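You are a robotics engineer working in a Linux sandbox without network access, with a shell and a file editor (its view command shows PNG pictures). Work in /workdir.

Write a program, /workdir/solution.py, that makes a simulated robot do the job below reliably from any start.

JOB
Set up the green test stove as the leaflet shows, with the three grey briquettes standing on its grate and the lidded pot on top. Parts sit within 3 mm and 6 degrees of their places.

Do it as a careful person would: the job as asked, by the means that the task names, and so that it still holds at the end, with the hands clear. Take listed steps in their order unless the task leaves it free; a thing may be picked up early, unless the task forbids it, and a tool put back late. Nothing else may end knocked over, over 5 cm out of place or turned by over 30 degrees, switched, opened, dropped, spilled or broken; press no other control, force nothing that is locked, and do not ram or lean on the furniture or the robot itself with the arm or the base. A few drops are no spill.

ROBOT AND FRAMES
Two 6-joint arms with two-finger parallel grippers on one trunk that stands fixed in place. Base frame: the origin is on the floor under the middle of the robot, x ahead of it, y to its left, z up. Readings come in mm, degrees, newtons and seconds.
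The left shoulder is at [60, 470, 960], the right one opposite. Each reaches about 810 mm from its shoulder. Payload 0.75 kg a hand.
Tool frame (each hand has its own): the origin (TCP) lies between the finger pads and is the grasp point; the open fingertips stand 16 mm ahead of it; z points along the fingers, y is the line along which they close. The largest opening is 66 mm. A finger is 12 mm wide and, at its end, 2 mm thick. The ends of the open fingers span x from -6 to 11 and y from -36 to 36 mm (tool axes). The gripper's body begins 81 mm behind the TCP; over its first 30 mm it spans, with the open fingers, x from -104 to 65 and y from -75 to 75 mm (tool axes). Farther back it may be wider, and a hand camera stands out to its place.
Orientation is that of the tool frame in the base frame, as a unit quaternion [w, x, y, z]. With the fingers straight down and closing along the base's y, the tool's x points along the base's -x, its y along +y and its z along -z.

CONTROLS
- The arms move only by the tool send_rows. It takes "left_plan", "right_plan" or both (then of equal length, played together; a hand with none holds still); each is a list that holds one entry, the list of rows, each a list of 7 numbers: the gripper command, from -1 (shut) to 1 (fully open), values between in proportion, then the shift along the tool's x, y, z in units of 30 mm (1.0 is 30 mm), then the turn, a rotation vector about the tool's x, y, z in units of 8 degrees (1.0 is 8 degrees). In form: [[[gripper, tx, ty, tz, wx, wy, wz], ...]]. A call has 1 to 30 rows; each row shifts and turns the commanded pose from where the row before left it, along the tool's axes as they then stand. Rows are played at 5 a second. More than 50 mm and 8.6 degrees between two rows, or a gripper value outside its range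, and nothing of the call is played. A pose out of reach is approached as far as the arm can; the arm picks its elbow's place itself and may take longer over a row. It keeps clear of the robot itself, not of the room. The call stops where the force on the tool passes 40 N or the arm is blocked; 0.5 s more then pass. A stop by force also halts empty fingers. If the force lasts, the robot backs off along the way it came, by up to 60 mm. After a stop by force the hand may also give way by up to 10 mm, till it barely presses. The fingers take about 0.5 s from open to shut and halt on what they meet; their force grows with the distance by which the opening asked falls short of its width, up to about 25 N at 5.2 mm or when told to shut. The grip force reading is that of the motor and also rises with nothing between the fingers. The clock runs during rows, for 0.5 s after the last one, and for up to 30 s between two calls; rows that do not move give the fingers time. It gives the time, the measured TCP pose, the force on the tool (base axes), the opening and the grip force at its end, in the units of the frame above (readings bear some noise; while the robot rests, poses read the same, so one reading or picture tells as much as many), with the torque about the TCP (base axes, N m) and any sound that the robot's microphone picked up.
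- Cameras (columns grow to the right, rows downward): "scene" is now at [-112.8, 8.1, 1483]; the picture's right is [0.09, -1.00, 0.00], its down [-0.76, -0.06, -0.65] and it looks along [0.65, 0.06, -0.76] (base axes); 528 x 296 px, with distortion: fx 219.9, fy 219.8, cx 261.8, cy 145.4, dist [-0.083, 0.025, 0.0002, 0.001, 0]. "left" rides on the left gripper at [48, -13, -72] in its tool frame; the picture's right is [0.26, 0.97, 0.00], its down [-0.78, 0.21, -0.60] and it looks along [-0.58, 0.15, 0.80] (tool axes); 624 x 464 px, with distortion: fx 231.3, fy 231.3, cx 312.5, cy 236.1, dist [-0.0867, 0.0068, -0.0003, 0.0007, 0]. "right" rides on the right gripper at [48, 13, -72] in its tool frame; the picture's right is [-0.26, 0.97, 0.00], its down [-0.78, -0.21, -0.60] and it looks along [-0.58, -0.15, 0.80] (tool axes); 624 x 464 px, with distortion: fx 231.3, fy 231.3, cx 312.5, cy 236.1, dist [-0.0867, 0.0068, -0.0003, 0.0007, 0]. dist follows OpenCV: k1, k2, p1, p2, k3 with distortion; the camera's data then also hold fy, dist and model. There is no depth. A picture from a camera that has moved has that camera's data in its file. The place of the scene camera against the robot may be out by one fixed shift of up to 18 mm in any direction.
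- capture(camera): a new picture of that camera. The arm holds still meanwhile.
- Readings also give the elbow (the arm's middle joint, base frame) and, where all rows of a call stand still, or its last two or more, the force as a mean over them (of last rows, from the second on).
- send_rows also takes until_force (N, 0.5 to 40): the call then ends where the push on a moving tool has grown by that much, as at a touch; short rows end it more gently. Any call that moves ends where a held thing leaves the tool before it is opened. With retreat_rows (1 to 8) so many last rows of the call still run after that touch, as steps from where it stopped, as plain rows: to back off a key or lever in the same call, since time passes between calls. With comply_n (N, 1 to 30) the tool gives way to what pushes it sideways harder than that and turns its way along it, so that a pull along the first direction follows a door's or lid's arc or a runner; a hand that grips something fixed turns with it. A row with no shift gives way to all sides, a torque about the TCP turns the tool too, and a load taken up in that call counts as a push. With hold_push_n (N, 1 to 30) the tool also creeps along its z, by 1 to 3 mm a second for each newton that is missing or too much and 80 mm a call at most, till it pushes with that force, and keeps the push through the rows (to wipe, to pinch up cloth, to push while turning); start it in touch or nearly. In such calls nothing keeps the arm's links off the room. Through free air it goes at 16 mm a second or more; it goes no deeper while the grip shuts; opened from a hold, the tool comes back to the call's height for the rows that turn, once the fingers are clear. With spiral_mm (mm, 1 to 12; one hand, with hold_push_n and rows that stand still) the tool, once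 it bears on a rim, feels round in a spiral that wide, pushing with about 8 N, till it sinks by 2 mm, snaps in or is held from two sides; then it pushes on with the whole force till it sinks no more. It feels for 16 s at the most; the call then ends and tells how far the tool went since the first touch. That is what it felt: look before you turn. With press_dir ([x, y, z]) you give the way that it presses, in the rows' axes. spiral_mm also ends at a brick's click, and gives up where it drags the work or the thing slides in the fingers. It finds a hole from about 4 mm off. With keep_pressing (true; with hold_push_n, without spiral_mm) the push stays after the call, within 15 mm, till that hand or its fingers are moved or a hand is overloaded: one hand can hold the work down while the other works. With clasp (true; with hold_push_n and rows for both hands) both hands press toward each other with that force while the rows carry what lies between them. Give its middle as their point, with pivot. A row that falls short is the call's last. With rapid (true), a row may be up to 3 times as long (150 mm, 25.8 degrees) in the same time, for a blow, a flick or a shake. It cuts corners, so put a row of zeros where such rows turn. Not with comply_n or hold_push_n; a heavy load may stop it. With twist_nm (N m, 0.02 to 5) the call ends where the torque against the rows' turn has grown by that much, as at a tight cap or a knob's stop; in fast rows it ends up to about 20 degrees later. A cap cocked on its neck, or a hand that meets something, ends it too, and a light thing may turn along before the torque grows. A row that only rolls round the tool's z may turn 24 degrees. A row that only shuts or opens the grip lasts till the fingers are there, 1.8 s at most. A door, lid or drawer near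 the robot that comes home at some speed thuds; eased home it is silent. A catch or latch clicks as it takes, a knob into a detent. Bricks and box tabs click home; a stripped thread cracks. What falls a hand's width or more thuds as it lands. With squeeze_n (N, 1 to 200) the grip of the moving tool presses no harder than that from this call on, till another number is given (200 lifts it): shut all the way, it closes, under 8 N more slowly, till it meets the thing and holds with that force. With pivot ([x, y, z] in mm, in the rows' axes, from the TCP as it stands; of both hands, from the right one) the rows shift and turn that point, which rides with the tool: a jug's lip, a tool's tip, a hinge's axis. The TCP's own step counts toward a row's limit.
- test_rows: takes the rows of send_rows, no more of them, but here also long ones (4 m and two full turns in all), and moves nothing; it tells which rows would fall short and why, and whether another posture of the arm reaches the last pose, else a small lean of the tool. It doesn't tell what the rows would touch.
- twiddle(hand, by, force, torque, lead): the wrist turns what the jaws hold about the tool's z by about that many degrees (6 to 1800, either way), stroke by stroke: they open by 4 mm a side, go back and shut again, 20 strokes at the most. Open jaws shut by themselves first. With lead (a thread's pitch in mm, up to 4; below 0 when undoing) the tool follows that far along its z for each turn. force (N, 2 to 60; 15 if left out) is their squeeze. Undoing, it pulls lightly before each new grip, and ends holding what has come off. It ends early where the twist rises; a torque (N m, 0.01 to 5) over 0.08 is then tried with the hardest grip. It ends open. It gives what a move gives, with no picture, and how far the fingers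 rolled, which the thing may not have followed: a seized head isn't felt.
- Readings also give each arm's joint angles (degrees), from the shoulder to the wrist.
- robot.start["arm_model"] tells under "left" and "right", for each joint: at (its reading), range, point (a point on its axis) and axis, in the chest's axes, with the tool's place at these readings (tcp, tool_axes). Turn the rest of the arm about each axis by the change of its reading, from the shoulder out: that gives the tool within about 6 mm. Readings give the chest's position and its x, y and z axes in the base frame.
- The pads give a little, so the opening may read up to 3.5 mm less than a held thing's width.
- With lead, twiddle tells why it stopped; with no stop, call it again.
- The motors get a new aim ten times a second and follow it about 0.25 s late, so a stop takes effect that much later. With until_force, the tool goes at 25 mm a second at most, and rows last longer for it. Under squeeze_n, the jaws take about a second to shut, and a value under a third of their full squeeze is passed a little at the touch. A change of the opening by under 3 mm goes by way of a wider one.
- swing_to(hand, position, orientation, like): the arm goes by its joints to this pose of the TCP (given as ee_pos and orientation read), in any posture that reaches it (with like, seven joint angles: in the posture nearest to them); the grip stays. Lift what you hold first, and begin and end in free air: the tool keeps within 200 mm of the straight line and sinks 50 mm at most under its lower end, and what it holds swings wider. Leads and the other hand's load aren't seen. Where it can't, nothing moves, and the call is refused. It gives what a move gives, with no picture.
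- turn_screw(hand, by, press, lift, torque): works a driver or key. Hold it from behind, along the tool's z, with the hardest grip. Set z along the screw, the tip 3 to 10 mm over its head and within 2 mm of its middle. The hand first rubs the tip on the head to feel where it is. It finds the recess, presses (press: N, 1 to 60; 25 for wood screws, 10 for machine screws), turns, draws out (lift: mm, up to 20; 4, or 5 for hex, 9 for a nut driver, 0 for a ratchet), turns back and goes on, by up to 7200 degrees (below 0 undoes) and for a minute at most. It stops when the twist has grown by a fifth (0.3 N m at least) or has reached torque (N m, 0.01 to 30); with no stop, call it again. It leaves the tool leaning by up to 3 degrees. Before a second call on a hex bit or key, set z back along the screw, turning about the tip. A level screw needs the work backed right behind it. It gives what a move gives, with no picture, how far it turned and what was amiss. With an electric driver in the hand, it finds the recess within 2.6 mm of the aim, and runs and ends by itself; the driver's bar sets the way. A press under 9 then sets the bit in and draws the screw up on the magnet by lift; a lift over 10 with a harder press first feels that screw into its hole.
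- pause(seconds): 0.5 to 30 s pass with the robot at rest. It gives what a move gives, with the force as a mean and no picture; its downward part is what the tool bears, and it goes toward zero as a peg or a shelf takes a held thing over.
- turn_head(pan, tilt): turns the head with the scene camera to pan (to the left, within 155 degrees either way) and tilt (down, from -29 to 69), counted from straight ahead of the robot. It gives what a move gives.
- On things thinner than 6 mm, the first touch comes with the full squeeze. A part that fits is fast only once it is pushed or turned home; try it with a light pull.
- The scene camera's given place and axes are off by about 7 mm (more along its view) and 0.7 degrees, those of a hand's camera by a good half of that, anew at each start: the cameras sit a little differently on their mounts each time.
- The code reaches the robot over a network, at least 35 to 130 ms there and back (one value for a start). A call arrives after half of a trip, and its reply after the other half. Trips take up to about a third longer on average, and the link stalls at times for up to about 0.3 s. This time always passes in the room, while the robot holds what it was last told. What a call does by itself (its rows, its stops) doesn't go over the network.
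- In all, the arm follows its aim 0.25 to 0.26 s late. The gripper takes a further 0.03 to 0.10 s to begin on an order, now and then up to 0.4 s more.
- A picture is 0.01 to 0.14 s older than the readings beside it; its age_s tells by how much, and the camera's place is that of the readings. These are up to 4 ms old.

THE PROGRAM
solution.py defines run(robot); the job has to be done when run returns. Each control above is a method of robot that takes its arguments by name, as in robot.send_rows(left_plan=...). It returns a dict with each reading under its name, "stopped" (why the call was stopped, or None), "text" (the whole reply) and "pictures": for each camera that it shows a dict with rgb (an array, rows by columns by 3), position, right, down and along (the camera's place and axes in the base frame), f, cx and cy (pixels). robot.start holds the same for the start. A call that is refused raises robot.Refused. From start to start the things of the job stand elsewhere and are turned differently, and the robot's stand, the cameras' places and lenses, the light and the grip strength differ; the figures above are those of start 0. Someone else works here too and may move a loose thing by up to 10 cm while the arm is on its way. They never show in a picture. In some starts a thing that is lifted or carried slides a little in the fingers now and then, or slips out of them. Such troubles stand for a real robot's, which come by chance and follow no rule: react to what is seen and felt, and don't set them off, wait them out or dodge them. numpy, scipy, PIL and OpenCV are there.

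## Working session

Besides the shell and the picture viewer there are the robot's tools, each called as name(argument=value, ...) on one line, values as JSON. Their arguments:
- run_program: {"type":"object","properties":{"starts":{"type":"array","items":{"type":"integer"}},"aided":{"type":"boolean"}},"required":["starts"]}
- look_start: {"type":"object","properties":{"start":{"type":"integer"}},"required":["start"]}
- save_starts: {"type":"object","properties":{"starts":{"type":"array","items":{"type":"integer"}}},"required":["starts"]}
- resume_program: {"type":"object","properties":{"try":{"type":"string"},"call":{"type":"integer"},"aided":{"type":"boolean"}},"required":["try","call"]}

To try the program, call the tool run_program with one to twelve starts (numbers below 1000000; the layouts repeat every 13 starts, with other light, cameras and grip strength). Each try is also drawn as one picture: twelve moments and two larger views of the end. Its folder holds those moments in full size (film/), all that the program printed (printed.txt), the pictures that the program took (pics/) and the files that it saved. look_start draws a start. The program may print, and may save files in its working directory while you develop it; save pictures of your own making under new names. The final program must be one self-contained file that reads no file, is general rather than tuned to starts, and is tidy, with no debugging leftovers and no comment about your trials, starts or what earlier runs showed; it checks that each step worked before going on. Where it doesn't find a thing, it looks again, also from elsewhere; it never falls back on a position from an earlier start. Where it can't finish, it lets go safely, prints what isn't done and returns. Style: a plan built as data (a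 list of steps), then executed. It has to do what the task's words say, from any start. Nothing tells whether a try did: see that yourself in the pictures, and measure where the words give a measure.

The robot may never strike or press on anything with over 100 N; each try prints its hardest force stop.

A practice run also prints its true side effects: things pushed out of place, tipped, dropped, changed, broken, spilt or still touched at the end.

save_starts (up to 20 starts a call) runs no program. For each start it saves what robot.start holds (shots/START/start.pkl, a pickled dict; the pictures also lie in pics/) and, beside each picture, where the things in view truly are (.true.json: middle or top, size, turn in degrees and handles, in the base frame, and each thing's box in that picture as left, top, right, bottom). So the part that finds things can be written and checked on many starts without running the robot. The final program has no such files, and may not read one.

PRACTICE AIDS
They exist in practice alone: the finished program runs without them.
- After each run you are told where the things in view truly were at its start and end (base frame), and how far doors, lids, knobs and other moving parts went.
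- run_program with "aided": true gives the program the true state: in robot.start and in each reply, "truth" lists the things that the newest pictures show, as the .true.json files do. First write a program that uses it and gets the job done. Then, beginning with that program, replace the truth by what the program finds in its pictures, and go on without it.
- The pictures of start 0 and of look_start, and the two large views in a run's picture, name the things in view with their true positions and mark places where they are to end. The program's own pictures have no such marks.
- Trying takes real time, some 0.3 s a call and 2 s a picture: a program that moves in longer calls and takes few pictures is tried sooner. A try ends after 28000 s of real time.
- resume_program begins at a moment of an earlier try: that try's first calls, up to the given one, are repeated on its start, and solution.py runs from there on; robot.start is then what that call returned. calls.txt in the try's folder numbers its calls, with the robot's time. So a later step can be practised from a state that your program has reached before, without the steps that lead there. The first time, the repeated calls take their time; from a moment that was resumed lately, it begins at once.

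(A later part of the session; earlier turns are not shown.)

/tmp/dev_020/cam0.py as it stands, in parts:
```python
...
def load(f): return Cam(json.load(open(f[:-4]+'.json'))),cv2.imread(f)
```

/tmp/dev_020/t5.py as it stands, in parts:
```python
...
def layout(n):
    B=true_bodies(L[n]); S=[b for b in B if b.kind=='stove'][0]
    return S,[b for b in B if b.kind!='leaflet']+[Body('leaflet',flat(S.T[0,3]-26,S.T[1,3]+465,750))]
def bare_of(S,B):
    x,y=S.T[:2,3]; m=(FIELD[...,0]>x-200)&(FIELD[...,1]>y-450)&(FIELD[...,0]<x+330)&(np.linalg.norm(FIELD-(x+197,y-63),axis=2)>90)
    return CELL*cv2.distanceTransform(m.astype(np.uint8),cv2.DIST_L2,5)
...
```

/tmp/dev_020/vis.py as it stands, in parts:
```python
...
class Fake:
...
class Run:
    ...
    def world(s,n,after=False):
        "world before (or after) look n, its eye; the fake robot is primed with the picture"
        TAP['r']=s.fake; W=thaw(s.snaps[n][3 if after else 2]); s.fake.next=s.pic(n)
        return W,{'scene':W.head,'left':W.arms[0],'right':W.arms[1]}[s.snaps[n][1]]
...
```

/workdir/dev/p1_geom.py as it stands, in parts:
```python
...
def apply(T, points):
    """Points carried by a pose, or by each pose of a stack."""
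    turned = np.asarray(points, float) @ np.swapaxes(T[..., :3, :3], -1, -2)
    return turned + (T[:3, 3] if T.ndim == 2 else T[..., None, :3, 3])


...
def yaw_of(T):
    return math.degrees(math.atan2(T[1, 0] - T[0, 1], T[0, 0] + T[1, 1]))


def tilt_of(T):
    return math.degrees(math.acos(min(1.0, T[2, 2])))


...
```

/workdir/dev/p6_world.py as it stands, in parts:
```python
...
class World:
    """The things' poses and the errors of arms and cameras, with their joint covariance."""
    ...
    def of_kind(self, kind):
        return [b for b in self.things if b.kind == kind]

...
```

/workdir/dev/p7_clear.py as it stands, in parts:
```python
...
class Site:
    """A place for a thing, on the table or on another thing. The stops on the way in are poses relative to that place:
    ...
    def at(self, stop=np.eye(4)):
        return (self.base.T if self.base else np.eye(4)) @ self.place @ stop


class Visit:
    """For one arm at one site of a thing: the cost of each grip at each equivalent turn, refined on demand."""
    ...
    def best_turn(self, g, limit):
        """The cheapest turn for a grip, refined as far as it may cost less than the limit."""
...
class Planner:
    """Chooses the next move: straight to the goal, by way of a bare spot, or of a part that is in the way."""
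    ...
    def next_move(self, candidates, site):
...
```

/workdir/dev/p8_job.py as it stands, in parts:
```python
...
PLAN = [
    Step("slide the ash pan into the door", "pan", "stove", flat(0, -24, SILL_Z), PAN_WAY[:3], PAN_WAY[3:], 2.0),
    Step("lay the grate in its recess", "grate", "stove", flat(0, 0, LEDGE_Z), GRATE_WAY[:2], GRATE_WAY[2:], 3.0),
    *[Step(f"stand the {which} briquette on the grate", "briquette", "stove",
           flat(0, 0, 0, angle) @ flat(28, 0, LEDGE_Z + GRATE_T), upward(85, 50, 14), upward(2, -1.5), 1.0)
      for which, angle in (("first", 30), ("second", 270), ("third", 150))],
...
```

```bash
cd /workdir && cat dev/p7_clear.py && cat dev/t5.py
```

```text
# ---------------------------------------------------------------- keeping clear

def tube(r0, r1, z0, z1):
    """The distance of points from an upright tube, or a cylinder if r0 is 0."""
    r0 = r0 or -r1
    return lambda p: outside(np.abs(np.stack([np.hypot(p[:, 0], p[:, 1]) - (r0 + r1) / 2, p[:, 2] - (z0 + z1) / 2], 1))
                             - ((r1 - r0) / 2, (z1 - z0) / 2))


def box(low, high, T=np.eye(4)):
    """The distance of points from a box."""
    return lambda p: outside(np.abs(apply(inv(T), p) - np.add(low, high) / 2) - np.subtract(high, low) / 2)


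def outside(excess):
    return np.linalg.norm(np.maximum(excess, 0), axis=1) + np.minimum(excess.max(1), 0)


SOLIDS = {
    "stove": [tube(53.4, 75, 0, RIM_Z + 1), tube(0, 75, 0, LEDGE_Z)],
    "ring": [tube(55.6, 65.3, 0, RING_H)],
    "pot": [tube(55, 57, 0, POT_H), tube(0, 57, 0, 3), box((56, -15, 41), (76.5, 15, 48.5)), box((-76.5, -15, 41), (-56, 15, 48.5))],
    "pan": [box((-34, -38, 0), (34, 69.5, 28.3)), box((-6.3, -70, 8), (6.3, -38, 26))],
    "grate": [tube(0, 52, 0, GRATE_T), tube(0, 6.2, 0, 47.3)],
    "briquette": [tube(0, 17.7, 0, 66)],
    "rest": [box((-19, -8, 20), (19, 8, REST_H)), box((-14.5, -8, 0), (14.5, 8, 20))],
    "lid": [tube(0, 59, 0, 10), tube(0, 35, 0, 15), tube(0, 12, 0, 37)],
    "leaflet": [box((-6, -214, 0), (12, 214, 313), pose((-96.5, 0, 0), rot("y", 30.2))), box((-100, -214, 0), (100, 214, 4)),
                box((RIDGE_X, -214, 0), (100, 214, 235))],
}


def skin(quads, spacing, margin):
    """Balls (x, y, z, radius) spread over some quads."""
    points = []
    for a, b, c, d in quads:
        u, v = (np.linspace(0, 1, 2 + int(max(norm(e), norm(f)) / spacing * 2)) for e, f in ((b - a, c - d), (d - a, c - b)))
        points.append(np.linspace(a + np.outer(u, b - a), d + np.outer(u, c - d), len(v)).reshape(-1, 3))
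    points = np.concatenate(points)
    points = points[np.unique(np.round(points / spacing), axis=0, return_index=True)[1]]
    return np.c_[points, np.full(len(points), margin)]


BALLS = {kind: skin(mesh.quads, 14, 4) for kind, mesh in MESH.items() if kind != "leaflet"}
FINGER_BALLS = np.array([(x, y, z, 1.5 + (16 - z) / 30) for upper, lower in zip(FINGER, FINGER[1:])
                         for z, a, b, inner, outer in np.linspace(upper, lower, 1 + int((upper[0] - lower[0]) / 7), endpoint=False)
                         for x in np.linspace(a, b, 4) for y in (inner, outer)])
BODY_BALLS = np.r_[skin(Mesh(block(-28, 28, -75, 75, -115, -81, IRON), block(28, 65, -32, 32, -100, -70, IRON),
                             block(-110, -28, -40, 40, -165, -95, IRON)).quads, 17, 10),
                   [(0, 0, z, 48) for z in (-130, -155, -180, -205)]]
FOREARM_BALLS = np.array([(0, 0, z, 48) for z in range(-270, 1, 27)])


def placed(balls, T):
    """Balls carried to a pose or to each pose of a stack, as one list."""
    centres = apply(T, balls[:, :3]).reshape(-1, 3)
    return np.c_[centres, np.resize(balls[:, 3], len(centres))]


def arm_balls(arm, q, opening):
    frames, finger = arm.frames(q), FINGER_BALLS + (0, opening / 2, 0, 0)
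    return np.r_[placed(np.r_[finger, finger * (1, -1, 1, 1), BODY_BALLS], frames[5]), placed(FOREARM_BALLS, frames[3])]


def room(balls, kind, T):
    """The least gap, up to 40 mm, between some balls and a thing."""
    size = 340 if kind == "leaflet" else 105
    near = balls[((balls[:, :3] - T[:3, 3]) ** 2).sum(1) < (balls[:, 3] + size + 40) ** 2]
    local = apply(inv(T), near[:, :3])
    return min((solid(local) - near[:, 3]).min(initial=40) for solid in SOLIDS[kind])


def headroom(balls):
    return (balls[:, 2] - balls[:, 3]).min() - TABLE_Z


def raised(arm, q, height):
    """Joint angles that hold the hand higher, drawn in as far as reach demands."""
    T = shifted(arm.frames(q)[5], (0, 0, height))
    inward = unit((SHOULDER[arm.side] - T[:3, 3]) * (1, 1, 0))
    options = arm.solve(nudged(T, np.outer(np.arange(0, 260, 10), np.r_[inward, 0, 0, 0])))
    fits = np.flatnonzero(np.isfinite(strain(options)) & (np.abs(options - q).max(1) < 70))
    return options[fits[0]] if len(fits) else q


def route(arm, goal, things, ready):
    """A path of joint angles to a goal that keeps the arm and its load clear of the things and the table."""
    def least_gap(q):
        balls = arm_balls(arm, q, arm.opening)
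        if arm.load:
            balls = np.r_[balls, placed(BALLS[arm.load.kind], arm.frames(q)[5] @ arm.grasp())]
        return min([headroom(balls) - 15] + [room(balls, b.kind, b.T) for b in things if not b.held])

    wanted = min(18, least_gap(arm.q) - 1.5, least_gap(goal) - 1.5)
    lifts = sorted(((a, b) for a in (0, 50, 110, 190) for b in (0, 50, 110, 190)), key=sum)
    for between in ([], [ready]):
        for first, last in lifts:
            stops = [arm.q, *[raised(arm, arm.q, first)][:first], *between, *[raised(arm, goal, last)][:last], goal]
            path = np.concatenate([arm.arc(b, a) for a, b in zip(stops, stops[1:])])
            if least_gap(np.r_[path, (path[1:] + path[:-1]) / 2]) >= wanted:
                return path
    raise Trouble(f"there is no clear way for the {arm.side} arm")


# ---------------------------------------------------------------- choosing arm and grip

Grip = namedtuple("Grip", "T width opening cost")       # the tool's pose in the thing's frame, and the jaws shut and open
Move = namedtuple("Move", "cost thing arm grip turn site blockers sweep")
PAD_X, LET_GO = 2.5, 11.0                               # the pads' middle in the tool's frame; the jaws open by this much
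BLOCKED, RELAYED = 12.0, 5.0                            # costs of first setting a part aside, and of putting it down on the way


def grips(point, heading, pitches, width, opening, easy_pitch, cost=0.0):
    return [Grip(pose(point, pointing(heading, pitch)) @ pose((-PAD_X, 0, 0)), width, opening, cost + (pitch / easy_pitch) ** 2)
            for pitch in pitches]


def wall_grips(radius, rim, angles, *details):
    """Pinches of a round wall. The farther the fingers lean, the less deep they may reach, as their roots would meet the rim."""
    depths = {-30: 12, -20: 14, -10: 15, 0: 15, 10: 15, 20: 15, 30: 14, 35: 13, 40: 11, 45: 9, 50: 7, 55: 5, 60: 2}
    return [grip._replace(T=grip.T @ pose((0, 0, -6))) for pitch, depth in depths.items() for a in angles for side in (90, -90)
            for grip in grips(rot("z", a) @ (radius, 0, rim - depth), a + side, [pitch], *details)]


GRIPS = {
    "pan": grips((0, -60, 23), 90, range(-10, 56, 5), 12.6, 30, 45),
    "grate": grips((0, 0, 38), 0, range(-20, 51, 10), 12.4, 34, 35),
    "briquette": grips((0, 0, 54), 0, range(-20, 71, 10), 35.4, 54, 35),
    "ring": wall_grips(RING_MID, RING_H, range(112, 190, 13), 9.7, 25, 15),
    "rest": grips((0, 0, 42), 0, range(-30, 61, 10), 15.8, 34, 35) + grips((0, 0, 42), 90, range(-30, 61, 10), 38, 56, 35, 2),
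    "pot": wall_grips(56, POT_H, range(35, 146, 5), 2, 25, 22) + grips((71, 0, 51), 180, range(25, 66, 10), 30, 48, 35, 3),
    "lid": grips((0, 0, 35), 0, range(-20, 61, 10), 22, 44, 35),
}


def symmetries(kind):
    return turns("z", np.arange(0, 360, LOOKS[kind].period or 15))


def upward(*heights):
    return [flat(0, 0, z) for z in heights]


class Site:
    """A place for a thing, on the table or on another thing. The stops on the way in are poses relative to that place:
    those of the approach lie in free air, those of the insertion may touch, and the last of them lies beyond the place."""

    def __init__(self, place, base=None, step=None):
        self.place, self.base, self.step = place, base, step
        vertical = [inv(place) @ T @ place for T in upward(85, 45, 16, 2, -2.5)]
        self.approach, self.insertion = (step.approach, step.insertion) if step else (vertical[:3], vertical[3:])

    def at(self, stop=np.eye(4)):
        return (self.base.T if self.base else np.eye(4)) @ self.place @ stop


class Visit:
    """For one arm at one site of a thing: the cost of each grip at each equivalent turn, refined on demand."""

    def __init__(self, arm, thing, site, things, placing, options=None):
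        self.arm, self.kind, self.site, self.placing = arm, thing.kind, site, placing
        self.lenience = 2.0 if options else 0.0     # with the thing in hand, the margins may be used
        self.others, self.grips = [b for b in things if b is not thing], options or GRIPS[thing.kind]
        self.stops, self.checked = site.at(np.array(site.approach + site.insertion[:-1])), {}
        self.q = arm.solve(self.stops @ symmetries(self.kind)[:, None] @ np.array([g.T for g in self.grips])[:, None, None])
        self.cost = strain(self.q).max(-1) + np.where(np.abs(np.diff(self.q, axis=2)).max((2, 3)) < 45, 0, np.inf)

    def refine(self, g, k):
        """Adds the cost of nearness to other things. Loose parts in the way are noted; anything else forbids it."""
        hand = arm_balls(self.arm, self.q[g, k], self.grips[g].width + LET_GO if self.placing else self.grips[g].opening)
        both = np.r_[hand, placed(BALLS[self.kind], self.stops)] if self.placing else hand
        blockers = []
        if headroom(hand) + self.lenience < 0 or not self.placing and room(hand, self.kind, self.site.at()) < 0:
            self.cost[g, k] = np.inf
        for body in self.others:
            loose = body.kind in GRIPS and not body.step
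            space = room(both if loose or not self.site.base else hand, body.kind, body.T) + self.lenience
            blockers += [body] * bool(loose and space < 0)
            self.cost[g, k] += (4 if body.kind == "leaflet" else 1.5) * math.exp(-space / 8) if space >= 0 else BLOCKED if loose else np.inf
        self.checked[g, k] = blockers, both

    def best_turn(self, g, limit):
        """The cheapest turn for a grip, refined as far as it may cost less than the limit."""
        while True:
            k = int(self.cost[g].argmin())
            if (g, k) in self.checked or self.cost[g, k] >= limit:
                return k
            self.refine(g, k)


def best_move(thing, starts, goals, limit):
    """The cheapest move, given visits of the same arms to its start and its goal; None if it costs more than limit."""
    best = None
    for start, goal in zip(starts, goals):
        least = start.cost.min(1) + goal.cost.min(1) + [grip.cost for grip in start.grips]
        for g in np.argsort(least):
            if least[g] >= limit:
                break
            spent = start.grips[g].cost
            j = goal.best_turn(g, limit - spent - start.cost[g].min())
            spent += goal.cost[g, j]
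            i = start.best_turn(g, limit - spent)
            if spent + start.cost[g, i] < limit:
                limit, first, last = spent + start.cost[g, i], start.checked[g, i], goal.checked[g, j]
                best = Move(limit, thing, start.arm, start.grips[g], symmetries(thing.kind)[i], goal.site,
                            first[0] + last[0], np.r_[first[1], last[1]])
    return best


def held_turn(arm, site, things):
    """The best equivalent turn at which an arm can put its load at a site as it holds it, or None."""
    visit = Visit(arm, arm.load, site, things, True, [Grip(inv(arm.grasp()), arm.opening, None, 0)])
    k = visit.best_turn(0, np.inf)
    return symmetries(arm.load.kind)[k] if np.isfinite(visit.cost[0, k]) and not visit.checked[0, k][0] else None


class Planner:
    """Chooses the next move: straight to the goal, by way of a bare spot, or of a part that is in the way."""

    def __init__(self, arms, things, bare):
        self.arms, self.things, self.bare = arms, things, bare

    def visits(self, thing, site, placing):
        return [Visit(arm, thing, site, self.things, placing) for arm in self.arms]

    def spots(self, thing, near, keep_out=np.zeros((0, 4)), most=14):
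        """Sites on the bare table, nearest to a point first."""
        radius = np.linalg.norm(BALLS[thing.kind][:, :2], axis=1).max()
        cells = FIELD[self.bare > (0.6 if thing.kind == "pan" else 1) * radius + 6]
        period, count = LOOKS[thing.kind].period, 0
        while len(cells) and count < most:
            x, y = cells[np.linalg.norm(cells - near, axis=1).argmin()]
            poses = [flat(x, y, TABLE_Z, yaw) for yaw in np.arange(0, period or 1, 30)]
            poses = [T for T in poses if all(room(placed(BALLS[thing.kind], T), b.kind, b.T) > 8 for b in self.things if b is not thing)
                     and room(keep_out, thing.kind, T) > 10]
            cells = cells[np.linalg.norm(cells - (x, y), axis=1) > (30 if poses else 12)]
            count += bool(poses)
            yield from map(Site, poses)

    def relay(self, thing, goals, limit):
        """The first of two moves that bring a thing to its goal, with the cost of both."""
        starts, best = self.visits(thing, Site(thing.T), False), None
        for spot in self.spots(thing, (goals[0].site.at()[0, 3] - 130, 0)):
            second = best_move(thing, self.visits(thing, spot, False), goals, limit - RELAYED)
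            first = second and best_move(thing, starts, self.visits(thing, spot, True), limit - RELAYED - second.cost)
            if first:
                limit = first.cost + second.cost + RELAYED
                best = first._replace(cost=limit, blockers=first.blockers + second.blockers, sweep=np.r_[first.sweep, second.sweep])
        return best

    def set_down(self, arm):
        """A spot on the table for what an arm holds."""
        for spot in self.spots(arm.load, arm.load.T[:2, 3], most=40):
            if held_turn(arm, spot, self.things) is not None:
                return spot
        raise Trouble(f"there is no place to put the {arm.load.kind} down")

    def aside(self, thing, keep_out=np.zeros((0, 4)), depth=3):
        """A move that takes a thing out of the way, or first what is in its own way."""
        starts, best = self.visits(thing, Site(thing.T), False), None
        for spot in self.spots(thing, thing.T[:2, 3], keep_out):
            best = best_move(thing, starts, self.visits(thing, spot, True), best.cost - 0.3 if best else 3 * BLOCKED) or best
        return self.unblocked(best, thing, depth - 1)

    def unblocked(self, move, thing, depth):
        if not move or move.blockers and not depth:
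            raise Trouble(f"no way was found to move the {thing.kind}")
        return self.aside(move.blockers[0], move.sweep, depth) if move.blockers else move

    def next_move(self, candidates, site):
        best, goals = None, {thing: self.visits(thing, site, True) for thing in candidates}
        for thing in sorted(candidates, key=lambda b: b.T[1, 3]):
            limit = best.cost - RELAYED if best else 4 * BLOCKED
            best = best_move(thing, self.visits(thing, Site(thing.T), False), goals[thing], limit) or best
        for thing in candidates:
            if not best or best.cost > RELAYED + 3:
                best = self.relay(thing, goals[thing], best.cost if best else 4 * BLOCKED) or best
        return self.unblocked(best, candidates[0], 3)
exec(open('dev/vis.py').read())
L=pickle.load(open('dev/layouts.pkl','rb')); st=pickle.load(open(glob.glob('runs/013_start13/log.pkl')[0],'rb'))[1]
def layout(n):
    B=true_bodies(L[n]); S=[b for b in B if b.kind=='stove'][0]
    return S,[b for b in B if b.kind!='leaflet']+[Body('leaflet',flat(S.T[0,3]-26,S.T[1,3]+465,750))]
def bare_of(S,B):
    x,y=S.T[:2,3]; m=(FIELD[...,0]>x-200)&(FIELD[...,1]>y-450)&(FIELD[...,0]<x+330)&(np.linalg.norm(FIELD-(x+197,y-63),axis=2)>90)
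    return CELL*cv2.distanceTransform(m.astype(np.uint8),cv2.DIST_L2,5)
if __name__=='__main__':
  for n in (map(int,sys.argv[1:]) if sys.argv[1:] else sorted(L)):
    W=World(Fake(st)); S,B=layout(n); o=''; t=time.time()
    for step in PLAN:
      for att in range(5):
        if any(b.step is step for b in B): break
        site=Site(step.place,[b for b in B if b.kind==step.base][0],step); C=[b for b in B if b.kind==step.kind and not b.step]
        try: m=Planner(W.arms,B,bare_of(S,B)).next_move(C,site)
        except Trouble: o+=' %s:NONE'%step.kind[:2]; C[0].T=site.at(); C[0].step=step; break
        o+=' %s:%s%.0f/%.0f%s'%(m.thing.kind[:2],m.arm.side[0].upper(),tilt_of(m.grip.T@np.diag([1,1,-1,1])),m.cost,'e' if m.thing.kind in('rest','pot') and m.grip.width>25 else '')+('' if m.site.step else '>(%.0f,%.0f)'%tuple(m.site.at()[:2,3]))
        m.thing.T=m.site.at(); m.thing.step=m.site.step
    print(n,o,'%.0fs'%(time.time()-t))
```

```bash
cd /workdir && cat dev/vis.py | head -40; cat dev/build.py; cat > dev/t10.py <<'E'
exec(open('dev/t5.py').read().split("if __name__")[0])
def span(m,B):
    qs=[]
    for site,placing in ((Site(m.thing.T),False),(m.site,True)):
        v=Visit(m.arm,m.thing,site,B,placing,[m.grip])
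        k=v.best_turn(0,np.inf); qs.append(v.q[0,k])
    return '[%.0f|%.0f,%.0f]'%(qs[0][:,2].min(),qs[1][:,2].min(),max(qs[0][:,1].max(),qs[1][:,1].max()))
exec(sys.argv[1])
for n in (map(int,sys.argv[2:]) if sys.argv[2:] else sorted(L)):
    W=World(Fake(st)); S,B=layout(n); o=''; t=time.time()
    for step in PLAN:
      for att in range(5):
        if any(b.step is step for b in B): break
        site=Site(step.place,[b for b in B if b.kind==step.base][0],step); C=[b for b in B if b.kind==step.kind and not b.step]
        try: m=Planner(W.arms,B,bare_of(S,B)).next_move(C,site)
        except Trouble: o+=' %s:NONE'%step.kind[:2]; C[0].T=site.at(); C[0].step=step; break
        o+=' %s:%s%.0f/%.0f%s'%(m.thing.kind[:2],m.arm.side[0].upper(),tilt_of(m.grip.T@np.diag([1,1,-1,1])),m.cost,'e' if m.thing.kind in('rest','pot') and m.grip.width>25 else '')+span(m,B)+('' if m.site.step else '>(%.0f,%.0f)'%tuple(m.site.at()[:2,3]))
        m.thing.T=m.site.at(); m.thing.step=m.site.step
    print(n,o,'%.0fs'%(time.time()-t))
E
export OMP_NUM_THREADS=1; (python3 dev/t10.py "" 0 1 2 3 4 5 6 > /tmp/a.txt &  python3 dev/t10.py "" 7 8 9 10 11 12 > /tmp/b.txt; wait); cat /tmp/a.txt /tmp/b.txt
```

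```text
import sys,os,json,pickle,glob,time
D='/workdir/dev'
for f in sorted(glob.glob(D+'/p[1-9]_*.py')): exec(compile(open(f).read(),f,'exec'))
JOINT_SIGN = {'left': np.array([-1, 1, 1, -1, 1, -1]), 'right': np.ones(6)}
np.set_printoptions(precision=2,suppress=True,linewidth=170)
def picture(f):
    d=json.load(open(f[:-4]+'.json')); d['rgb']=cv2.imread(f)[:,:,::-1].copy(); return d
def overlay(v,bodies,others=(),pad=12,size=400,flip=True,whole=False,dots=True):
    pts=[]
    for e in v.edges(bodies,others):
        if not len(e.points): continue
        m=v.measure(e,3); err=v.residuals(e,*m[:2])[0]
        pts+=[(uv,(0,255,0) if abs(r)<1 and w>0 else (0,255,255) if w>0 else (255,0,255)) for uv,r,w in zip(v.pixels(v.rays(apply(e.body.T,e.points))),err,m[2])]
    uv=np.array([p for p,_ in pts]) if pts and not whole else np.array([[0,0],v.rgb.shape[1::-1]])
    c=(uv.min(0)+uv.max(0))/2; s=size/((uv.max(0)-uv.min(0)).max()+2*pad)
    k=-s if flip else s
    M=np.array([[k,0,size/2-k*c[0]],[0,k,size/2-k*c[1]]])
    im=(255*(v.rgb[:,:,::-1]/255)**0.7); im[v.free<1]=im[v.free<1]*0.7+(50,20,0)
    im=cv2.warpAffine(im.astype(np.uint8),M,(size,size),flags=cv2.INTER_CUBIC)
    for p,col in pts*dots: cv2.circle(im,tuple(int(x) for x in np.round((M@np.r_[p,1])*16)),16,col,-1,cv2.LINE_AA,4)
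    return im
def sheet(ims,cols,out='pics/m.png'):
    ims=list(ims)
    while len(ims)%cols: ims.append(np.zeros_like(ims[0]))
    cv2.imwrite(out,np.vstack([np.hstack(ims[i:i+cols]) for i in range(0,len(ims),cols)]))
def label(im,t): cv2.putText(im,t,(3,14),0,0.45,(0,255,255),1,cv2.LINE_AA); return im

def qR(q): return Rotation.from_quat([q[1],q[2],q[3],q[0]]).as_matrix()
def jq(r,h): return np.array(r[h+'_joint angles'])[[0,1,3,4,5,6]]*JOINT_SIGN[h]
def rT(r,h): return pose(r[h+'_ee_pos'],qR(r[h+'_orientation']))
KIND={'silver ash pan':'pan','black grate':'grate','grey test briquette':'briquette','clay fire ring':'ring','black pot rest':'rest','silver test pot':'pot','silver pot lid':'lid','green stove body':'stove'}
KIND['stove leaflet']='leaflet'
def true_bodies(tr):
    tr={(t['name'],round(t['centre'][0]/20),round(t['centre'][1]/20)):t for t in tr}.values()
    return [Body(KIND[t['name']],flat(*t['centre'][:2],t['foot_top_z'][0],t['yaw']+(90 if 'leaf' in t['name'] else 0))) for t in tr if t['name'] in KIND]
class Fake:
    def __init__(s,start): s.start=start; s.next=None
    def capture(s,camera): return {'pictures':{camera:s.next}}
def survey_logs():
    for f in sorted(glob.glob('runs/01[13]_*/log.pkl')):
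import sys,glob
src=''.join(open(f).read() for f in sorted(glob.glob('/workdir/dev/p[0-9]_*.py')))
if len(sys.argv)>1: src+=open('/workdir/dev/tail.py').read().replace('__CONF__','dict(%s)'%sys.argv[1])
open('/workdir/solution.py','w').write(src); compile(src,'s','exec'); print(src.count('\n'),'lines')
0  br:R0/0[84|57,48]>(275,25) pa:R0/8[129|99,32]>(310,-90) pa:R20/2[106|65,51] gr:L20/1[82|48,50] br:R40/4[95|35,56] br:R30/2[79|38,52] br:L10/1[87|73,34] ri:R35/7[52|41,54] re:L10/2[108|47,40] re:L20/3[120|88,24] re:L30/4e[123|42,48] po:L35/4[55|87,54] li:R50/3[55|46,62] 8s
1  br:R0/0[82|60,47]>(275,20) pa:R20/3[129|65,51] gr:L20/1[85|48,50] br:R40/4[93|35,56] br:R30/2[83|38,52] br:L10/1[85|73,35] ri:R35/7[94|41,50] re:L0/2[107|44,42] re:L0/2[127|67,34] re:L20/2[122|48,46] po:L10/1[44|62,55] li:R50/3[63|46,58] 4s
2  br:R0/0[91|130,31]>(275,-295) re:R0/0[69|66,46]>(280,5) pa:R20/4[126|65,51] gr:L10/1[85|48,49] br:R40/4[102|35,56] br:R30/3[138|38,52] br:R0/7[70|87,42]>(285,-70) br:L10/1[52|73,51] ri:L20/5[31|76,59] re:L0/2[70|44,44] re:L20/3[133|86,24] re:L20/3[143|48,46] po:L20/2[58|54,50] li:R50/3[67|46,56] 11s
3  re:R0/0[86|97,36]>(290,-110) pa:R20/4[137|74,47] gr:L20/1[98|49,50] br:R40/3[88|45,52] br:R30/2[109|53,46] br:R0/7[83|84,36]>(230,-35) br:L10/1[74|85,40] ri:L20/4[36|74,57] re:L20/3e[52|86,54] re:L10/2[87|68,36] re:L10/3[134|50,43] po:L0/1[60|66,47] li:R40/2[64|41,54] 7s
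4  pa:R20/3[95|70,49] gr:L20/1[49|46,56] br:R40/3[74|42,53] br:R30/2[99|46,49] br:R0/7[50|81,51]>(330,-75) br:L20/1[59|57,49] ri:R30/7[77|31,52] re:L20/3e[68|44,46] re:L10/2[107|48,45] re:L0/10[90|64,46]>(330,15) re:L40/4[62|42,54] po:L55/10[40|85,67] li:R50/3[64|51,57] 7s
5  br:R0/1[60|60,47]>(405,-60) pa:R10/8[107|73,45]>(305,0) pa:R20/2[99|65,51] gr:L20/1[86|48,50] br:R40/4[116|35,56] br:R30/2[99|38,52] br:L20/2[45|83,55] ri:R35/7[90|41,50] re:L10/2[96|47,40] re:L0/1[126|67,34] re:L30/3[122|63,40] po:L0/2[46|62,54] li:R50/3[70|46,54] 5s
6  pa:R5/8[108|84,40]>(255,0) pa:R20/2[102|56,56] gr:L20/1[98|59,45] br:R50/5[108|45,56] br:R40/3[100|46,52] br:R0/7[76|84,39]>(230,-35) br:L10/1[74|94,40] ri:L0/1[42|88,53] re:L10/2[110|76,24] re:L10/2[128|97,16] re:L0/1[132|53,42] po:L0/0[72|68,42] li:R50/4[67|34,56] 4s
7  br:R0/0[67|52,51]>(280,35) pa:R20/3[130|65,51] gr:L20/1[77|48,50] br:R40/4[75|35,56] br:R30/2[92|38,52] br:L10/1[89|73,33] ri:R35/7[94|41,50] re:L0/1[113|44,42] re:L0/3[108|67,34] re:L20/3[137|48,46] po:L30/3[43|47,59] li:R50/3[65|46,57] 4s
8  br:R0/0[78|94,38]>(440,-260) br:R0/1[51|58,51]>(425,-75) re:L0/0[70|80,44]>(335,70) pa:R30/8[132|46,62] gr:L20/1[60|50,51] br:L30/3[33|80,62] br:R50/5[91|32,61] br:R0/7[53|57,50]>(335,-5) br:L10/1[68|69,43] ri:L30/6[43|61,57] re:L10/2[86|41,44] re:L10/2[105|55,41] re:L20/2[120|41,50] po:L35/4[36|89,63] li:R40/9[41|65,65]>(370,0) li:L10/0[64|44,48] 14s
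9  re:R0/1[75|67,45]>(280,0) pa:R20/4[71|65,51] gr:L20/1[86|48,50] br:R40/4[99|35,56] br:R30/3[127|38,52] br:R0/7[76|81,39]>(315,-65) br:L10/1[48|73,53] ri:R35/7[91|41,50] re:L0/1[68|44,45] re:L10/2[104|55,41] re:L20/4[135|48,46] po:L25/4e[45|97,57] li:R50/3[68|46,56] 6s
10  br:R0/1[77|115,38]>(275,-195) pa:R20/4[88|65,51] gr:L10/1[87|48,49] br:R40/4[76|35,56] br:R30/2[94|38,52] br:L40/3[46|99,60] ri:R35/7[45|41,57] re:L0/2[111|44,42] re:L10/4e[124|60,39] re:L20/2[134|48,46] po:L30/3[37|57,61] li:R50/3[59|46,59] 5s
11  pa:R20/4[137|89,39] gr:L10/1[95|44,51] br:R30/2[96|44,50] br:R20/1[124|54,43] br:R30/6[88|29,55] ri:R10/2[94|40,46] re:L10/2[103|47,40] re:L0/1[108|62,37] re:L20/2[124|49,45] po:L35/3[46|91,58] li:R30/1[67|44,50] 1s
12  pa:R20/4[36|52,64] gr:L20/1[63|50,50] br:R50/5[93|36,59] br:R40/3[109|42,53] br:R0/7[73|57,48]>(335,-5) br:L10/1[68|57,43] ri:R0/7[49|68,50]>(375,-30) ri:L0/1[49|49,50] re:L10/3e[109|39,45] re:L0/1[114|52,42] re:L30/3[106|45,50] po:L30/11[28|60,64]>(380,-75) po:L10/1[44|44,55] li:R60/5[61|45,61] 8s
```

```bash
cd /workdir && cat dev/tail.py && grep -v "^ *look" runs/021_start4/diag.txt | cut -c1-230 | head -70
```

```text
# ================= development only =================
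import pickle, time, traceback, json, os
np.set_printoptions(precision=1, suppress=True, linewidth=200)
CONF = __CONF__
DIAG, SNAPS, TAP = [], [], {}
KIND = {'silver ash pan':'pan','black grate':'grate','grey test briquette':'briquette','clay fire ring':'ring','black pot rest':'rest','silver test pot':'pot','silver pot lid':'lid','green stove body':'stove'}
def D(*a): DIAG.append('%4d %4.0f ' % (TAP['r'].n, TAP['r'].t) + ' '.join(str(x) for x in a))
class Tap:
    def __init__(s, r): s.r, s.start, s.Refused, s.n, s.t, s.last, s.truth = r, r.start, r.Refused, 0, 0, r.start, []
    def __getattr__(s, name):
        f = getattr(s.r, name)
        def g(**k):
            s.n += 1; out = f(**k); s.t = out.get('t', s.t)
            if 'left_opening' in out: s.last = out
            if name == 'capture': s.truth = out.get('truth', [])
            if out.get('stopped'): D('STOPPED', out['stopped'])
            if 'sound' in out and out['sound']: D('SOUND', out['sound'])
            return out
        return g
class Pick(pickle.Pickler):
    def persistent_id(s, o):
        if isinstance(o, Tap): return ('robot', 0)
        if isinstance(o, Mesh): return ('mesh', [k for k, m in MESH.items() if m is o][0])
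        if isinstance(o, Step): return ('step', [i for i, p in enumerate(PLAN) if p is o][0])
        if isinstance(o, type) and o.__name__ in ('Job', 'World', 'Arm', 'Head', 'Body', 'Grip', 'Site'): return ('cls', o.__name__)
class Unpick(pickle.Unpickler):
    def persistent_load(s, p): return TAP['r'] if p[0] == 'robot' else MESH[p[1]] if p[0] == 'mesh' else PLAN[p[1]] if p[0] == 'step' else globals()[p[1]]
def freeze(o):
    import io; b = io.BytesIO(); Pick(b).dump(o); return b.getvalue()
def thaw(b):
    import io; return Unpick(io.BytesIO(b)).load()
def wrapm(cls, name, before=None, after=None):
    if not hasattr(cls, name): return
    f = getattr(cls, name)
    def g(self, *a, **k):
        c = before(self, *a, **k) if before else None
        r = f(self, *a, **k)
        if after: after(self, r, c, *a, **k)
        return r
    setattr(cls, name, g)
def truth_of(b):
    c = [t for t in TAP['r'].truth if KIND.get(t['name']) == b.kind]
    return min(c, key=lambda t: norm(np.array(t['centre']) - b.T[:3, 3])) if c else None
def after_look(w, r, c, eye):
    SNAPS.append((TAP['r'].n, eye.side, c, freeze(w), TAP['r'].truth))
    o = ' '.join('%s%.0f' % (b.kind[:2].upper() if b.held else b.kind[:2], 100 * b.match) + ('' if b in r[1] or b.held and not b.lost else '!') for b in w.things if b.seen > 15)
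    known = TAP.setdefault('known', [])
    for t in TAP['r'].truth:
        held = any(a.load and a.load.kind == KIND.get(t['name']) and norm(a.load.T[:3, 3] - t['centre']) < 70 for a in w.arms)
        if not held and not any(n == t['name'] and norm(np.subtract(p, t['centre'])) < 2.5 for n, p in known):
            if any(n == t['name'] for n, p in known) and not any(b.kind == KIND.get(t['name']) and norm((apply(b.T, (0, 0, t['size'][2] / 2)) - t['centre'])) < 16 and t['tilt'] < 3 for b in w.things if b.kind != 'stove') and TAP['r'].t > 45: D('TRUTH', t['name'], t['centre'], t['yaw'], 'tilt', t['tilt'])
            known.append((t['name'], t['centre']))
    if eye.load:
        g = gap(TAP['g0'], eye.grasp()); t = truth_of(eye.load)
        o += ' | slid %s tilt %.1f' % (g, tilt_of(eye.load.T)) + (' true %s' % t['tilt'] if t else '')
        if 'site' in TAP: o += ' off %s' % (inv(TAP['site'].at()) @ eye.load.T)[:3, 3]
    D('  look', eye.side, o)
def after_jaws(a, r, c, opening, **k):
    D('  jaws %.0f -> %.1f' % (opening, a.opening))
wrapm(Job, 'lift', lambda j, a: TAP.update(g0=a.grasp()))
def after_follow(a, r, c, path, free=True, **k):
    if a.load and 'site' in TAP and not free:
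        at = lambda T: (inv(TAP['site'].at()) @ T @ a.grasp())[:3, 3]
        if CONF.get('moves'): D('    aim', at(a.frames(path[-1])[5]), 'at', at(a.tool()))
    elif a.load and free and 'site' not in TAP:
        p = a.command(a.q); LOADS[a.load.kind] += 1e-4; s = gap(a.command(a.q), p)[2]; LOADS[a.load.kind] -= 1e-4
        D('  weight', a.load.kind, '%.1f' % (1e4 * LOADS[a.load.kind] + gap(a.frames(path[-1])[5], a.tool())[2] / s))
    elif CONF.get('moves') and norm(gap(a.frames(path[-1])[5], a.tool())[:3]) > 3: D('  moved', len(path), 'miss', gap(a.frames(path[-1])[5], a.tool()))
def before_pick(j, m):
    TAP['move'] = m; TAP.pop('site', None)
    D('PICK', m.thing.kind, m.thing.T[:3, 3], m.arm.side, 'pitch %.0f w %.0f cost %.1f' % (tilt_of(m.grip.T @ np.diag([1, 1, -1, 1])), m.grip.width, m.cost), 'to', 'goal' if m.site.step else m.site.at()[:3, 3])
def before_put(j, arm, site): TAP['site'] = site; return arm.load
def after_put(j, r, b, arm, site):
    t, o = truth_of(b), ''
    if t and site.base and truth_of(site.base):
        u = truth_of(site.base); T = lambda t: flat(*t['centre'][:2], t['foot_top_z'][0], t['yaw'])
        B = T(u) @ flat(0, 0, 0, yaw_of(site.base.T) - u['yaw'] - wrap(yaw_of(site.base.T) - u['yaw'], LOOKS[site.base.kind].period))
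        o = 'true %s tilt %s' % (np.array(misfit(Body(b.kind, T(t)), B @ site.place)), t['tilt'])
    D('PUT', b.kind, np.array(misfit(b, site.at())), o)
def before_step(j, *a):
    if not any(x.load for x in j.world.arms): TAP['saves'][TAP['r'].n] = freeze(j)
    D('STEP', a[0].words) if TAP.get('step') is not a[0] else D('  again')
    TAP['step'] = a[0]
    if CONF.get('until') and a[0].kind == CONF['until']: raise KeyboardInterrupt
_init = Trouble.__init__
Trouble.__init__ = lambda s, *a: (_init(s, *a), D('TROUBLE', *a))[0]
wrapm(World, 'look', lambda w, eye: freeze(w), after_look); wrapm(Arm, 'jaws', None, after_jaws); wrapm(Arm, 'follow', None, after_follow)
wrapm(World, 'census', lambda w, *a: list(w.things), lambda w, r, c, *a: [b for b in w.things if b not in c] and D('  found', ' '.join('%s(%.0f,%.0f,%.0f%s)' % (b.kind[:2], *b.T[:2, 3], yaw_of(b.T), ',lying' if tilt_of(b.T) > 20 else '') for b in w.things if b not in c), 'missing', w.missing()))
wrapm(World, 'vote', None, lambda w, r, c, v, b: b.votes is None and D('  sure', b.kind, '%.0f' % yaw_of(b.T)))
wrapm(Job, 'insert', None, lambda j, r, c, arm, site, poses: D('  insert', r, (inv(site.at()) @ arm.tool() @ arm.grasp())[:3, 3])); wrapm(Job, 'pick', before_pick); wrapm(Job, 'put', before_put, after_put); wrapm(Job, 'recover', before_step); wrapm(Job, 'regain', lambda j, b: D('REGAIN', b.kind, b.T[:3, 3])); wrapm(World, 'forget', lambda w, b: D('FORGET', b.kind, b.T[:3, 3], '%.2f' % b.match, b.seen))
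_run = run
def run(robot):
    TAP['r'] = r = Tap(robot); TAP['saves'] = {}; t0 = time.time()
    try:
        if CONF.get('resume'):
            folder, call = CONF['resume']; r.n = call
            job = thaw(pickle.load(open('/workdir/runs/%s/log.pkl' % folder, 'rb'))[1][call])
            Job.__new__ = lambda cls, *a: job if a else object.__new__(cls)
            Job.__init__ = Job.survey = lambda s, *a: None
        _run(r)
    except KeyboardInterrupt:
        pass
    except Exception:
        DIAG.append(traceback.format_exc()[-500:]); print('CRASH', traceback.format_exc()[-80:])
    D('END %.0f s real, %.0f s cpu' % (time.time() - t0, time.process_time()))
    open('diag.txt', 'w').write('\n'.join(DIAG) + '\n'); pickle.dump((SNAPS, TAP['saves']), open('log.pkl', 'wb'))
   7   18   look scene 
   7   18   found st(489,63,-45) le(461,531,1) ri(525,-144,88) pa(375,-289,178) li(680,-255,-0) po(730,160,142) gr(521,240,-0) br(562,-246,-0) br(530,-314,-0) br(462,-250,0) re(347,185,133) re(409,210,58) re(344,19,78) missing []
   9   36   look left st93 le78 gr91 re90 re91 re86
  12   50   sure stove -45
  12   50   look right st86 ri88 pa85 li99 br96 br95 br93 re82
  12   50 STEP slide the ash pan into the door
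  13   55 PICK pan [ 379.2 -290.2  750. ] right pitch 20 w 13 cost 3.0 to goal
  15   59   sure pot 140
  15   59   look right st87 ri80 po85 gr96 re84 re86
  19   70   jaws 30 -> 30.0
  20   70   look right pa72 br81 br85 br84
  22   73   look right pa75 br58 br73 br78
  26   79   jaws 0 -> 13.3
  27   79   look right pa78 br70 br69
  28   83   weight pan 6.6
  29   83   look right ri74 PA73 br80 br84 br80 | slid [-0. -0.  0. -0.  0. -0.] tilt 0.3 true 0
  31   93   moved 31 miss [ 0.1  2.1  2.5  0.1 -0.1  0.1]
  32   93   look right st86 ri90 PA92 li88 br65 br48 re84 | slid [ 2.7  0.8  4.1 -0.4  5.1 -0.5] tilt 4.8 true 5 off [   3.8 -130.8   77.7]
  34   97   look right st84 ri83 PA90 br64 re85 | slid [ 2.7  0.8  4.  -0.4  5.  -0.5] tilt 0.3 true 0 off [   7.5 -129.9   34.6]
  37  101   look right st85 ri78 PA92 br64 | slid [ 2.7  0.8  4.  -0.4  5.  -0.5] tilt 0.4 true 0 off [   8.  -127.6    3.1]
  39  104     aim [   6.2 -117.3    3.3] at [   8.1 -119.     3.6]
  40  106     aim [   6.2 -110.8    3.3] at [   5.8 -112.     3.5]
  41  108     aim [  13.2 -110.3    3.3] at [  11.1 -110.6    3.8]
  42  109     aim [  11.5 -103.5    3.3] at [   9.6 -104.6    3. ]
  43  111     aim [  7.  -96.8   3. ] at [  6.  -97.9   3.1]
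  44  114     aim [  1.2 -80.    2.5] at [  1.1 -81.1   3.5]
  45  117     aim [ -0. -45.   2.] at [ -1.6 -45.2   3.2]
  46  120     aim [-0. -4.  1.] at [ 0.  -3.4  2.8]
  47  122 STOPPED stopped in row 5 (right hand): the force on the tool passed its limit at 40 N (the readings are from after the stop); the commanded pose is now the measured one
  47  122 TROUBLE the right arm stopped in row 5 (right hand): the force on the tool passed its limit at 40 N (the readings are from after the stop); the commanded pose is now the measured one
  47  122   again
  50  131     aim [   3.7 -131.1   77.4] at [   4.9 -131.7   78.1]
  52  132   look right ri76 PA89 li77 br64 br62 re85 | slid [ 3.5  1.1  5.4 -0.6  6.7 -0.6] tilt 1.5 true 1 off [   6.5 -131.2   79.5]
  54  136   look right st87 ri80 PA90 br78 re72 | slid [ 3.5  1.1  5.4 -0.6  6.7 -0.6] tilt 0.1 true 0 off [   6.9 -130.5   35.3]
  56  138   sure ring 48
  56  138   look right st95 ri88 PA94 br64 | slid [ 3.5  1.1  5.4 -0.6  6.7 -0.6] tilt 0.1 true 0 off [   5.5 -129.3    2.3]
  61  145     aim [   6.2 -117.3    3.3] at [   7.  -121.2   -0.7]
  61  145   insert False [   7.  -121.2   -0.7]
  62  147     aim [   6.1 -128.     3.6] at [   5.9 -126.6    4.5]
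  63  147   look right st97 ri81 PA94 br68 | slid [ 3.5  1.1  5.4 -0.6  6.7 -0.6] tilt 0.4 true 0 off [   5.6 -126.4    4.3]
  66  151     aim [   6.2 -117.3    3.3] at [   6.5 -121.2    0.3]
  66  151   insert False [   6.5 -121.2    0.3]
  67  153     aim [   5.6 -128.1    3.5] at [   4.  -127.1    3.6]
  68  153   look right st100 ri74 PA93 br72 | slid [ 3.5  1.1  5.4 -0.6  6.6 -0.6] tilt 0.1 true 0 off [   4.5 -126.8    3.1]
  70  156     aim [   6.2 -117.3    3.3] at [   6.8 -120.8    0.6]
  71  158     aim [   6.2 -110.8    3.3] at [   6.8 -121.1   -6.1]
  71  158   insert False [   6.8 -121.1   -6.1]
  72  160     aim [   5.5 -128.5    3.5] at [   5.2 -128.2    4.6]
  73  160   look right st95 ri75 PA92 br71 | slid [ 1.8  0.9  4.  -0.3  4.6 -0.6] tilt 2.2 true 2 off [   5.4 -127.5    5.9]
  76  165     aim [   6.2 -117.3    3.3] at [   5.7 -120.3    0.3]
  77  167     aim [   6.2 -110.8    3.3] at [   5.5 -120.3   -4.7]
  77  167   insert False [   5.5 -120.3   -4.7]
  78  169     aim [   6.3 -127.8    3.2] at [   7.7 -126.1    5. ]
  78  169 TROUBLE the pan does not go in
  78  169   again
  79  171     aim [   4.8 -130.2   81.2] at [   5.9 -130.7   80.4]
  81  173   look right ri76 PA95 li77 br65 br61 re90 | slid [ 0.6  0.8  3.1 -0.2  3.  -0.7] tilt 1.5 true 1 off [   6.9 -131.8   79.7]
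  83  176   look right st85 ri80 PA95 br73 br77 re80 | slid [ 0.6  0.8  3.1 -0.2  3.  -0.7] tilt 0.2 true 1 off [   6.9 -131.7   35.5]
  85  178   look right st75 ri76 PA91 br72 | slid [ 0.6  0.8  3.1 -0.2  3.  -0.7] tilt 0.3 true 1 off [   5.9 -129.2    1.9]
  87  182     aim [   6.2 -117.3    3.3] at [   7.4 -120.2    1.2]
  88  183     aim [   6.2 -110.8    3.3] at [   6.5 -120.3   -5.1]
  88  183   insert False [   6.5 -120.3   -5.1]
  89  185     aim [   6.3 -128.1    3.2] at [   5.8 -126.8    4.8]
  90  185   look right st69 ri76 PA95 br65 | slid [-0.3  0.5  1.9 -0.1  1.5 -0.6] tilt 1.8 true 1 off [   6.3 -126.1    6.1]
  93  191     aim [   6.2 -117.3    3.3] at [   6.4 -120.1    0.8]
  94  192     aim [   6.2 -110.8    3.3] at [   6.1 -120.4   -5. ]
  94  192   insert False [   6.1 -120.4   -5. ]
  95  194     aim [   5.8 -128.     3.8] at [   5.8 -128.4    3.1]
  96  194   look right st78 ri80 PA91 br76 | slid [-2.   0.4 -0.1 -0.  -1.  -0.5] tilt 2.4 true 2 off [   6.6 -127.8    5.1]
  98  198     aim [   6.2 -117.3    3.3] at [   6.1 -119.6    0.7]
```

```bash
cd /workdir && sed -n 40,80p dev/vis.py; cat > /tmp/q.py <<'E'
exec(open('dev/vis.py').read())
for name in ('021_start4','021_start8','021_start11'):
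  R=Run(name); print(name)
  for n in [s[0] for s in (R.snaps.values() if isinstance(R.snaps,dict) else R.snaps)]:
    if n>100: break
    s=R.snaps[n] if isinstance(R.snaps,dict) else [s for s in R.snaps if s[0]==n][0]
    w=R.world(n,True); a=[a for a in w.arms if a.load and a.load.kind=='pan']
    if not a: continue
    a=a[0]; t=[t for t in s[4] if t['name']=='silver ash pan']; u=[t for t in s[4] if 'stove body' in t['name']]
    if t and u and a.load.T[2,3]<770:
        S=w.of_kind('stove')[0]
        print(n,'bel z %.1f nose %.1f'%(a.load.T[2,3],apply(a.load.T,(0,69.5,0))[2]),'true',t[0]['foot_top_z'],t[0]['tilt'],'stove',S.T[:3,3],'%.1f'%yaw_of(S.T),u[0]['centre'],u[0]['yaw'],'q',a.q[1:3])
E
python3 /tmp/q.py
```

```text
    for f in sorted(glob.glob('runs/01[13]_*/log.pkl')):
        LOG,st,sc,E=pickle.load(open(f,'rb')); yield f[5:-8],LOG,st,sc

_t=open(D+'/tail.py').read(); TAP={'r':None}
exec(_t[_t.index('class Unpick'):_t.index('def freeze')]); exec(_t[_t.index('def thaw'):_t.index('def wrapm')])
class Run:
    def __init__(s,name):
        s.dir=glob.glob('/workdir/runs/%s*'%name)[0]; sn,s.saves=pickle.load(open(s.dir+'/log.pkl','rb')); s.snaps={x[0]:x for x in sn}; s.fake=Fake(None)
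    def pic(s,n):
        fs=sorted(glob.glob(s.dir+'/pics/*.png'),key=lambda f:int(os.path.basename(f).split('_')[0])); f=fs[sorted(s.snaps).index(n)-len(s.snaps)]
        assert s.snaps[n][1] in f; return picture(f)
    def world(s,n,after=False):
        "world before (or after) look n, its eye; the fake robot is primed with the picture"
        TAP['r']=s.fake; W=thaw(s.snaps[n][3 if after else 2]); s.fake.next=s.pic(n)
        return W,{'scene':W.head,'left':W.arms[0],'right':W.arms[1]}[s.snaps[n][1]]
    def view(s,n):
        W,e=s.world(n,True); 
        if e is not W.head: e.checks=0
        return W,W.picture(e)
    def job(s,n): TAP['r']=s.fake; return thaw(s.saves[n])
021_start4Traceback (most recent call last):
  File "/tmp/q.py", line 7, in <module>
    w=R.world(n,True); a=[a for a in w.arms if a.load and a.load.kind=='pan']
                                     ^^^^^^
AttributeError: 'tuple' object has no attribute 'arms'
```

```bash
cd /workdir && sed -i 's/w=R.world(n,True);/w=R.world(n,True)[0];/' /tmp/q.py && python3 /tmp/q.py
```

```text
021_start4
37 bel z 758.1 nose 758.6 true [756.0, 786.0] 0 stove [491.21  61.47 749.9 ] -44.3 [500.0, 50.0, 785.0] -45.0 q [ 29.49 110.82]
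56 bel z 757.5 nose 757.5 true [756.0, 785.0] 0 stove [491.17  61.45 750.01] -44.3 [500.0, 50.0, 785.0] -45.0 q [ 29.16 112.13]
63 bel z 759.6 nose 760.1 true [758.0, 787.0] 0 stove [491.18  61.36 750.02] -44.1 [500.0, 50.0, 785.0] -45.0 q [ 29.15 111.85]
68 bel z 758.5 nose 758.6 true [757.0, 786.0] 0 stove [491.1   61.22 750.04] -44.1 [500.0, 50.0, 785.0] -45.0 q [ 29.29 111.68]
73 bel z 761.2 nose 763.9 true [757.0, 791.0] 2 stove [491.3   61.09 750.05] -44.1 [500.0, 50.0, 785.0] -45.0 q [ 28.98 112.09]
85 bel z 757.3 nose 757.1 true [755.0, 786.0] 1 stove [491.67  61.36 750.05] -44.5 [500.0, 50.0, 785.0] -45.0 q [ 29.76 109.15]
90 bel z 761.5 nose 763.7 true [758.0, 791.0] 1 stove [491.54  61.36 750.04] -44.4 [500.0, 50.0, 785.0] -45.0 q [ 29.64 108.94]
96 bel z 760.5 nose 763.4 true [757.0, 791.0] 2 stove [491.67  61.26 750.04] -44.5 [500.0, 50.0, 785.0] -45.0 q [ 30.03 107.76]
021_start8
021_start11
33 bel z 756.6 nose 753.0 true [751.0, 788.0] 3 stove [398.16  56.94 749.91] -44.9 [400.0, 50.0, 785.0] -45.0 q [ 22.97 120.97]
44 bel z 755.7 nose 755.2 true [756.0, 785.0] 0 stove [398.42  57.01 750.05] -45.0 [400.0, 50.0, 785.0] -45.0 q [39.36 89.96]
```

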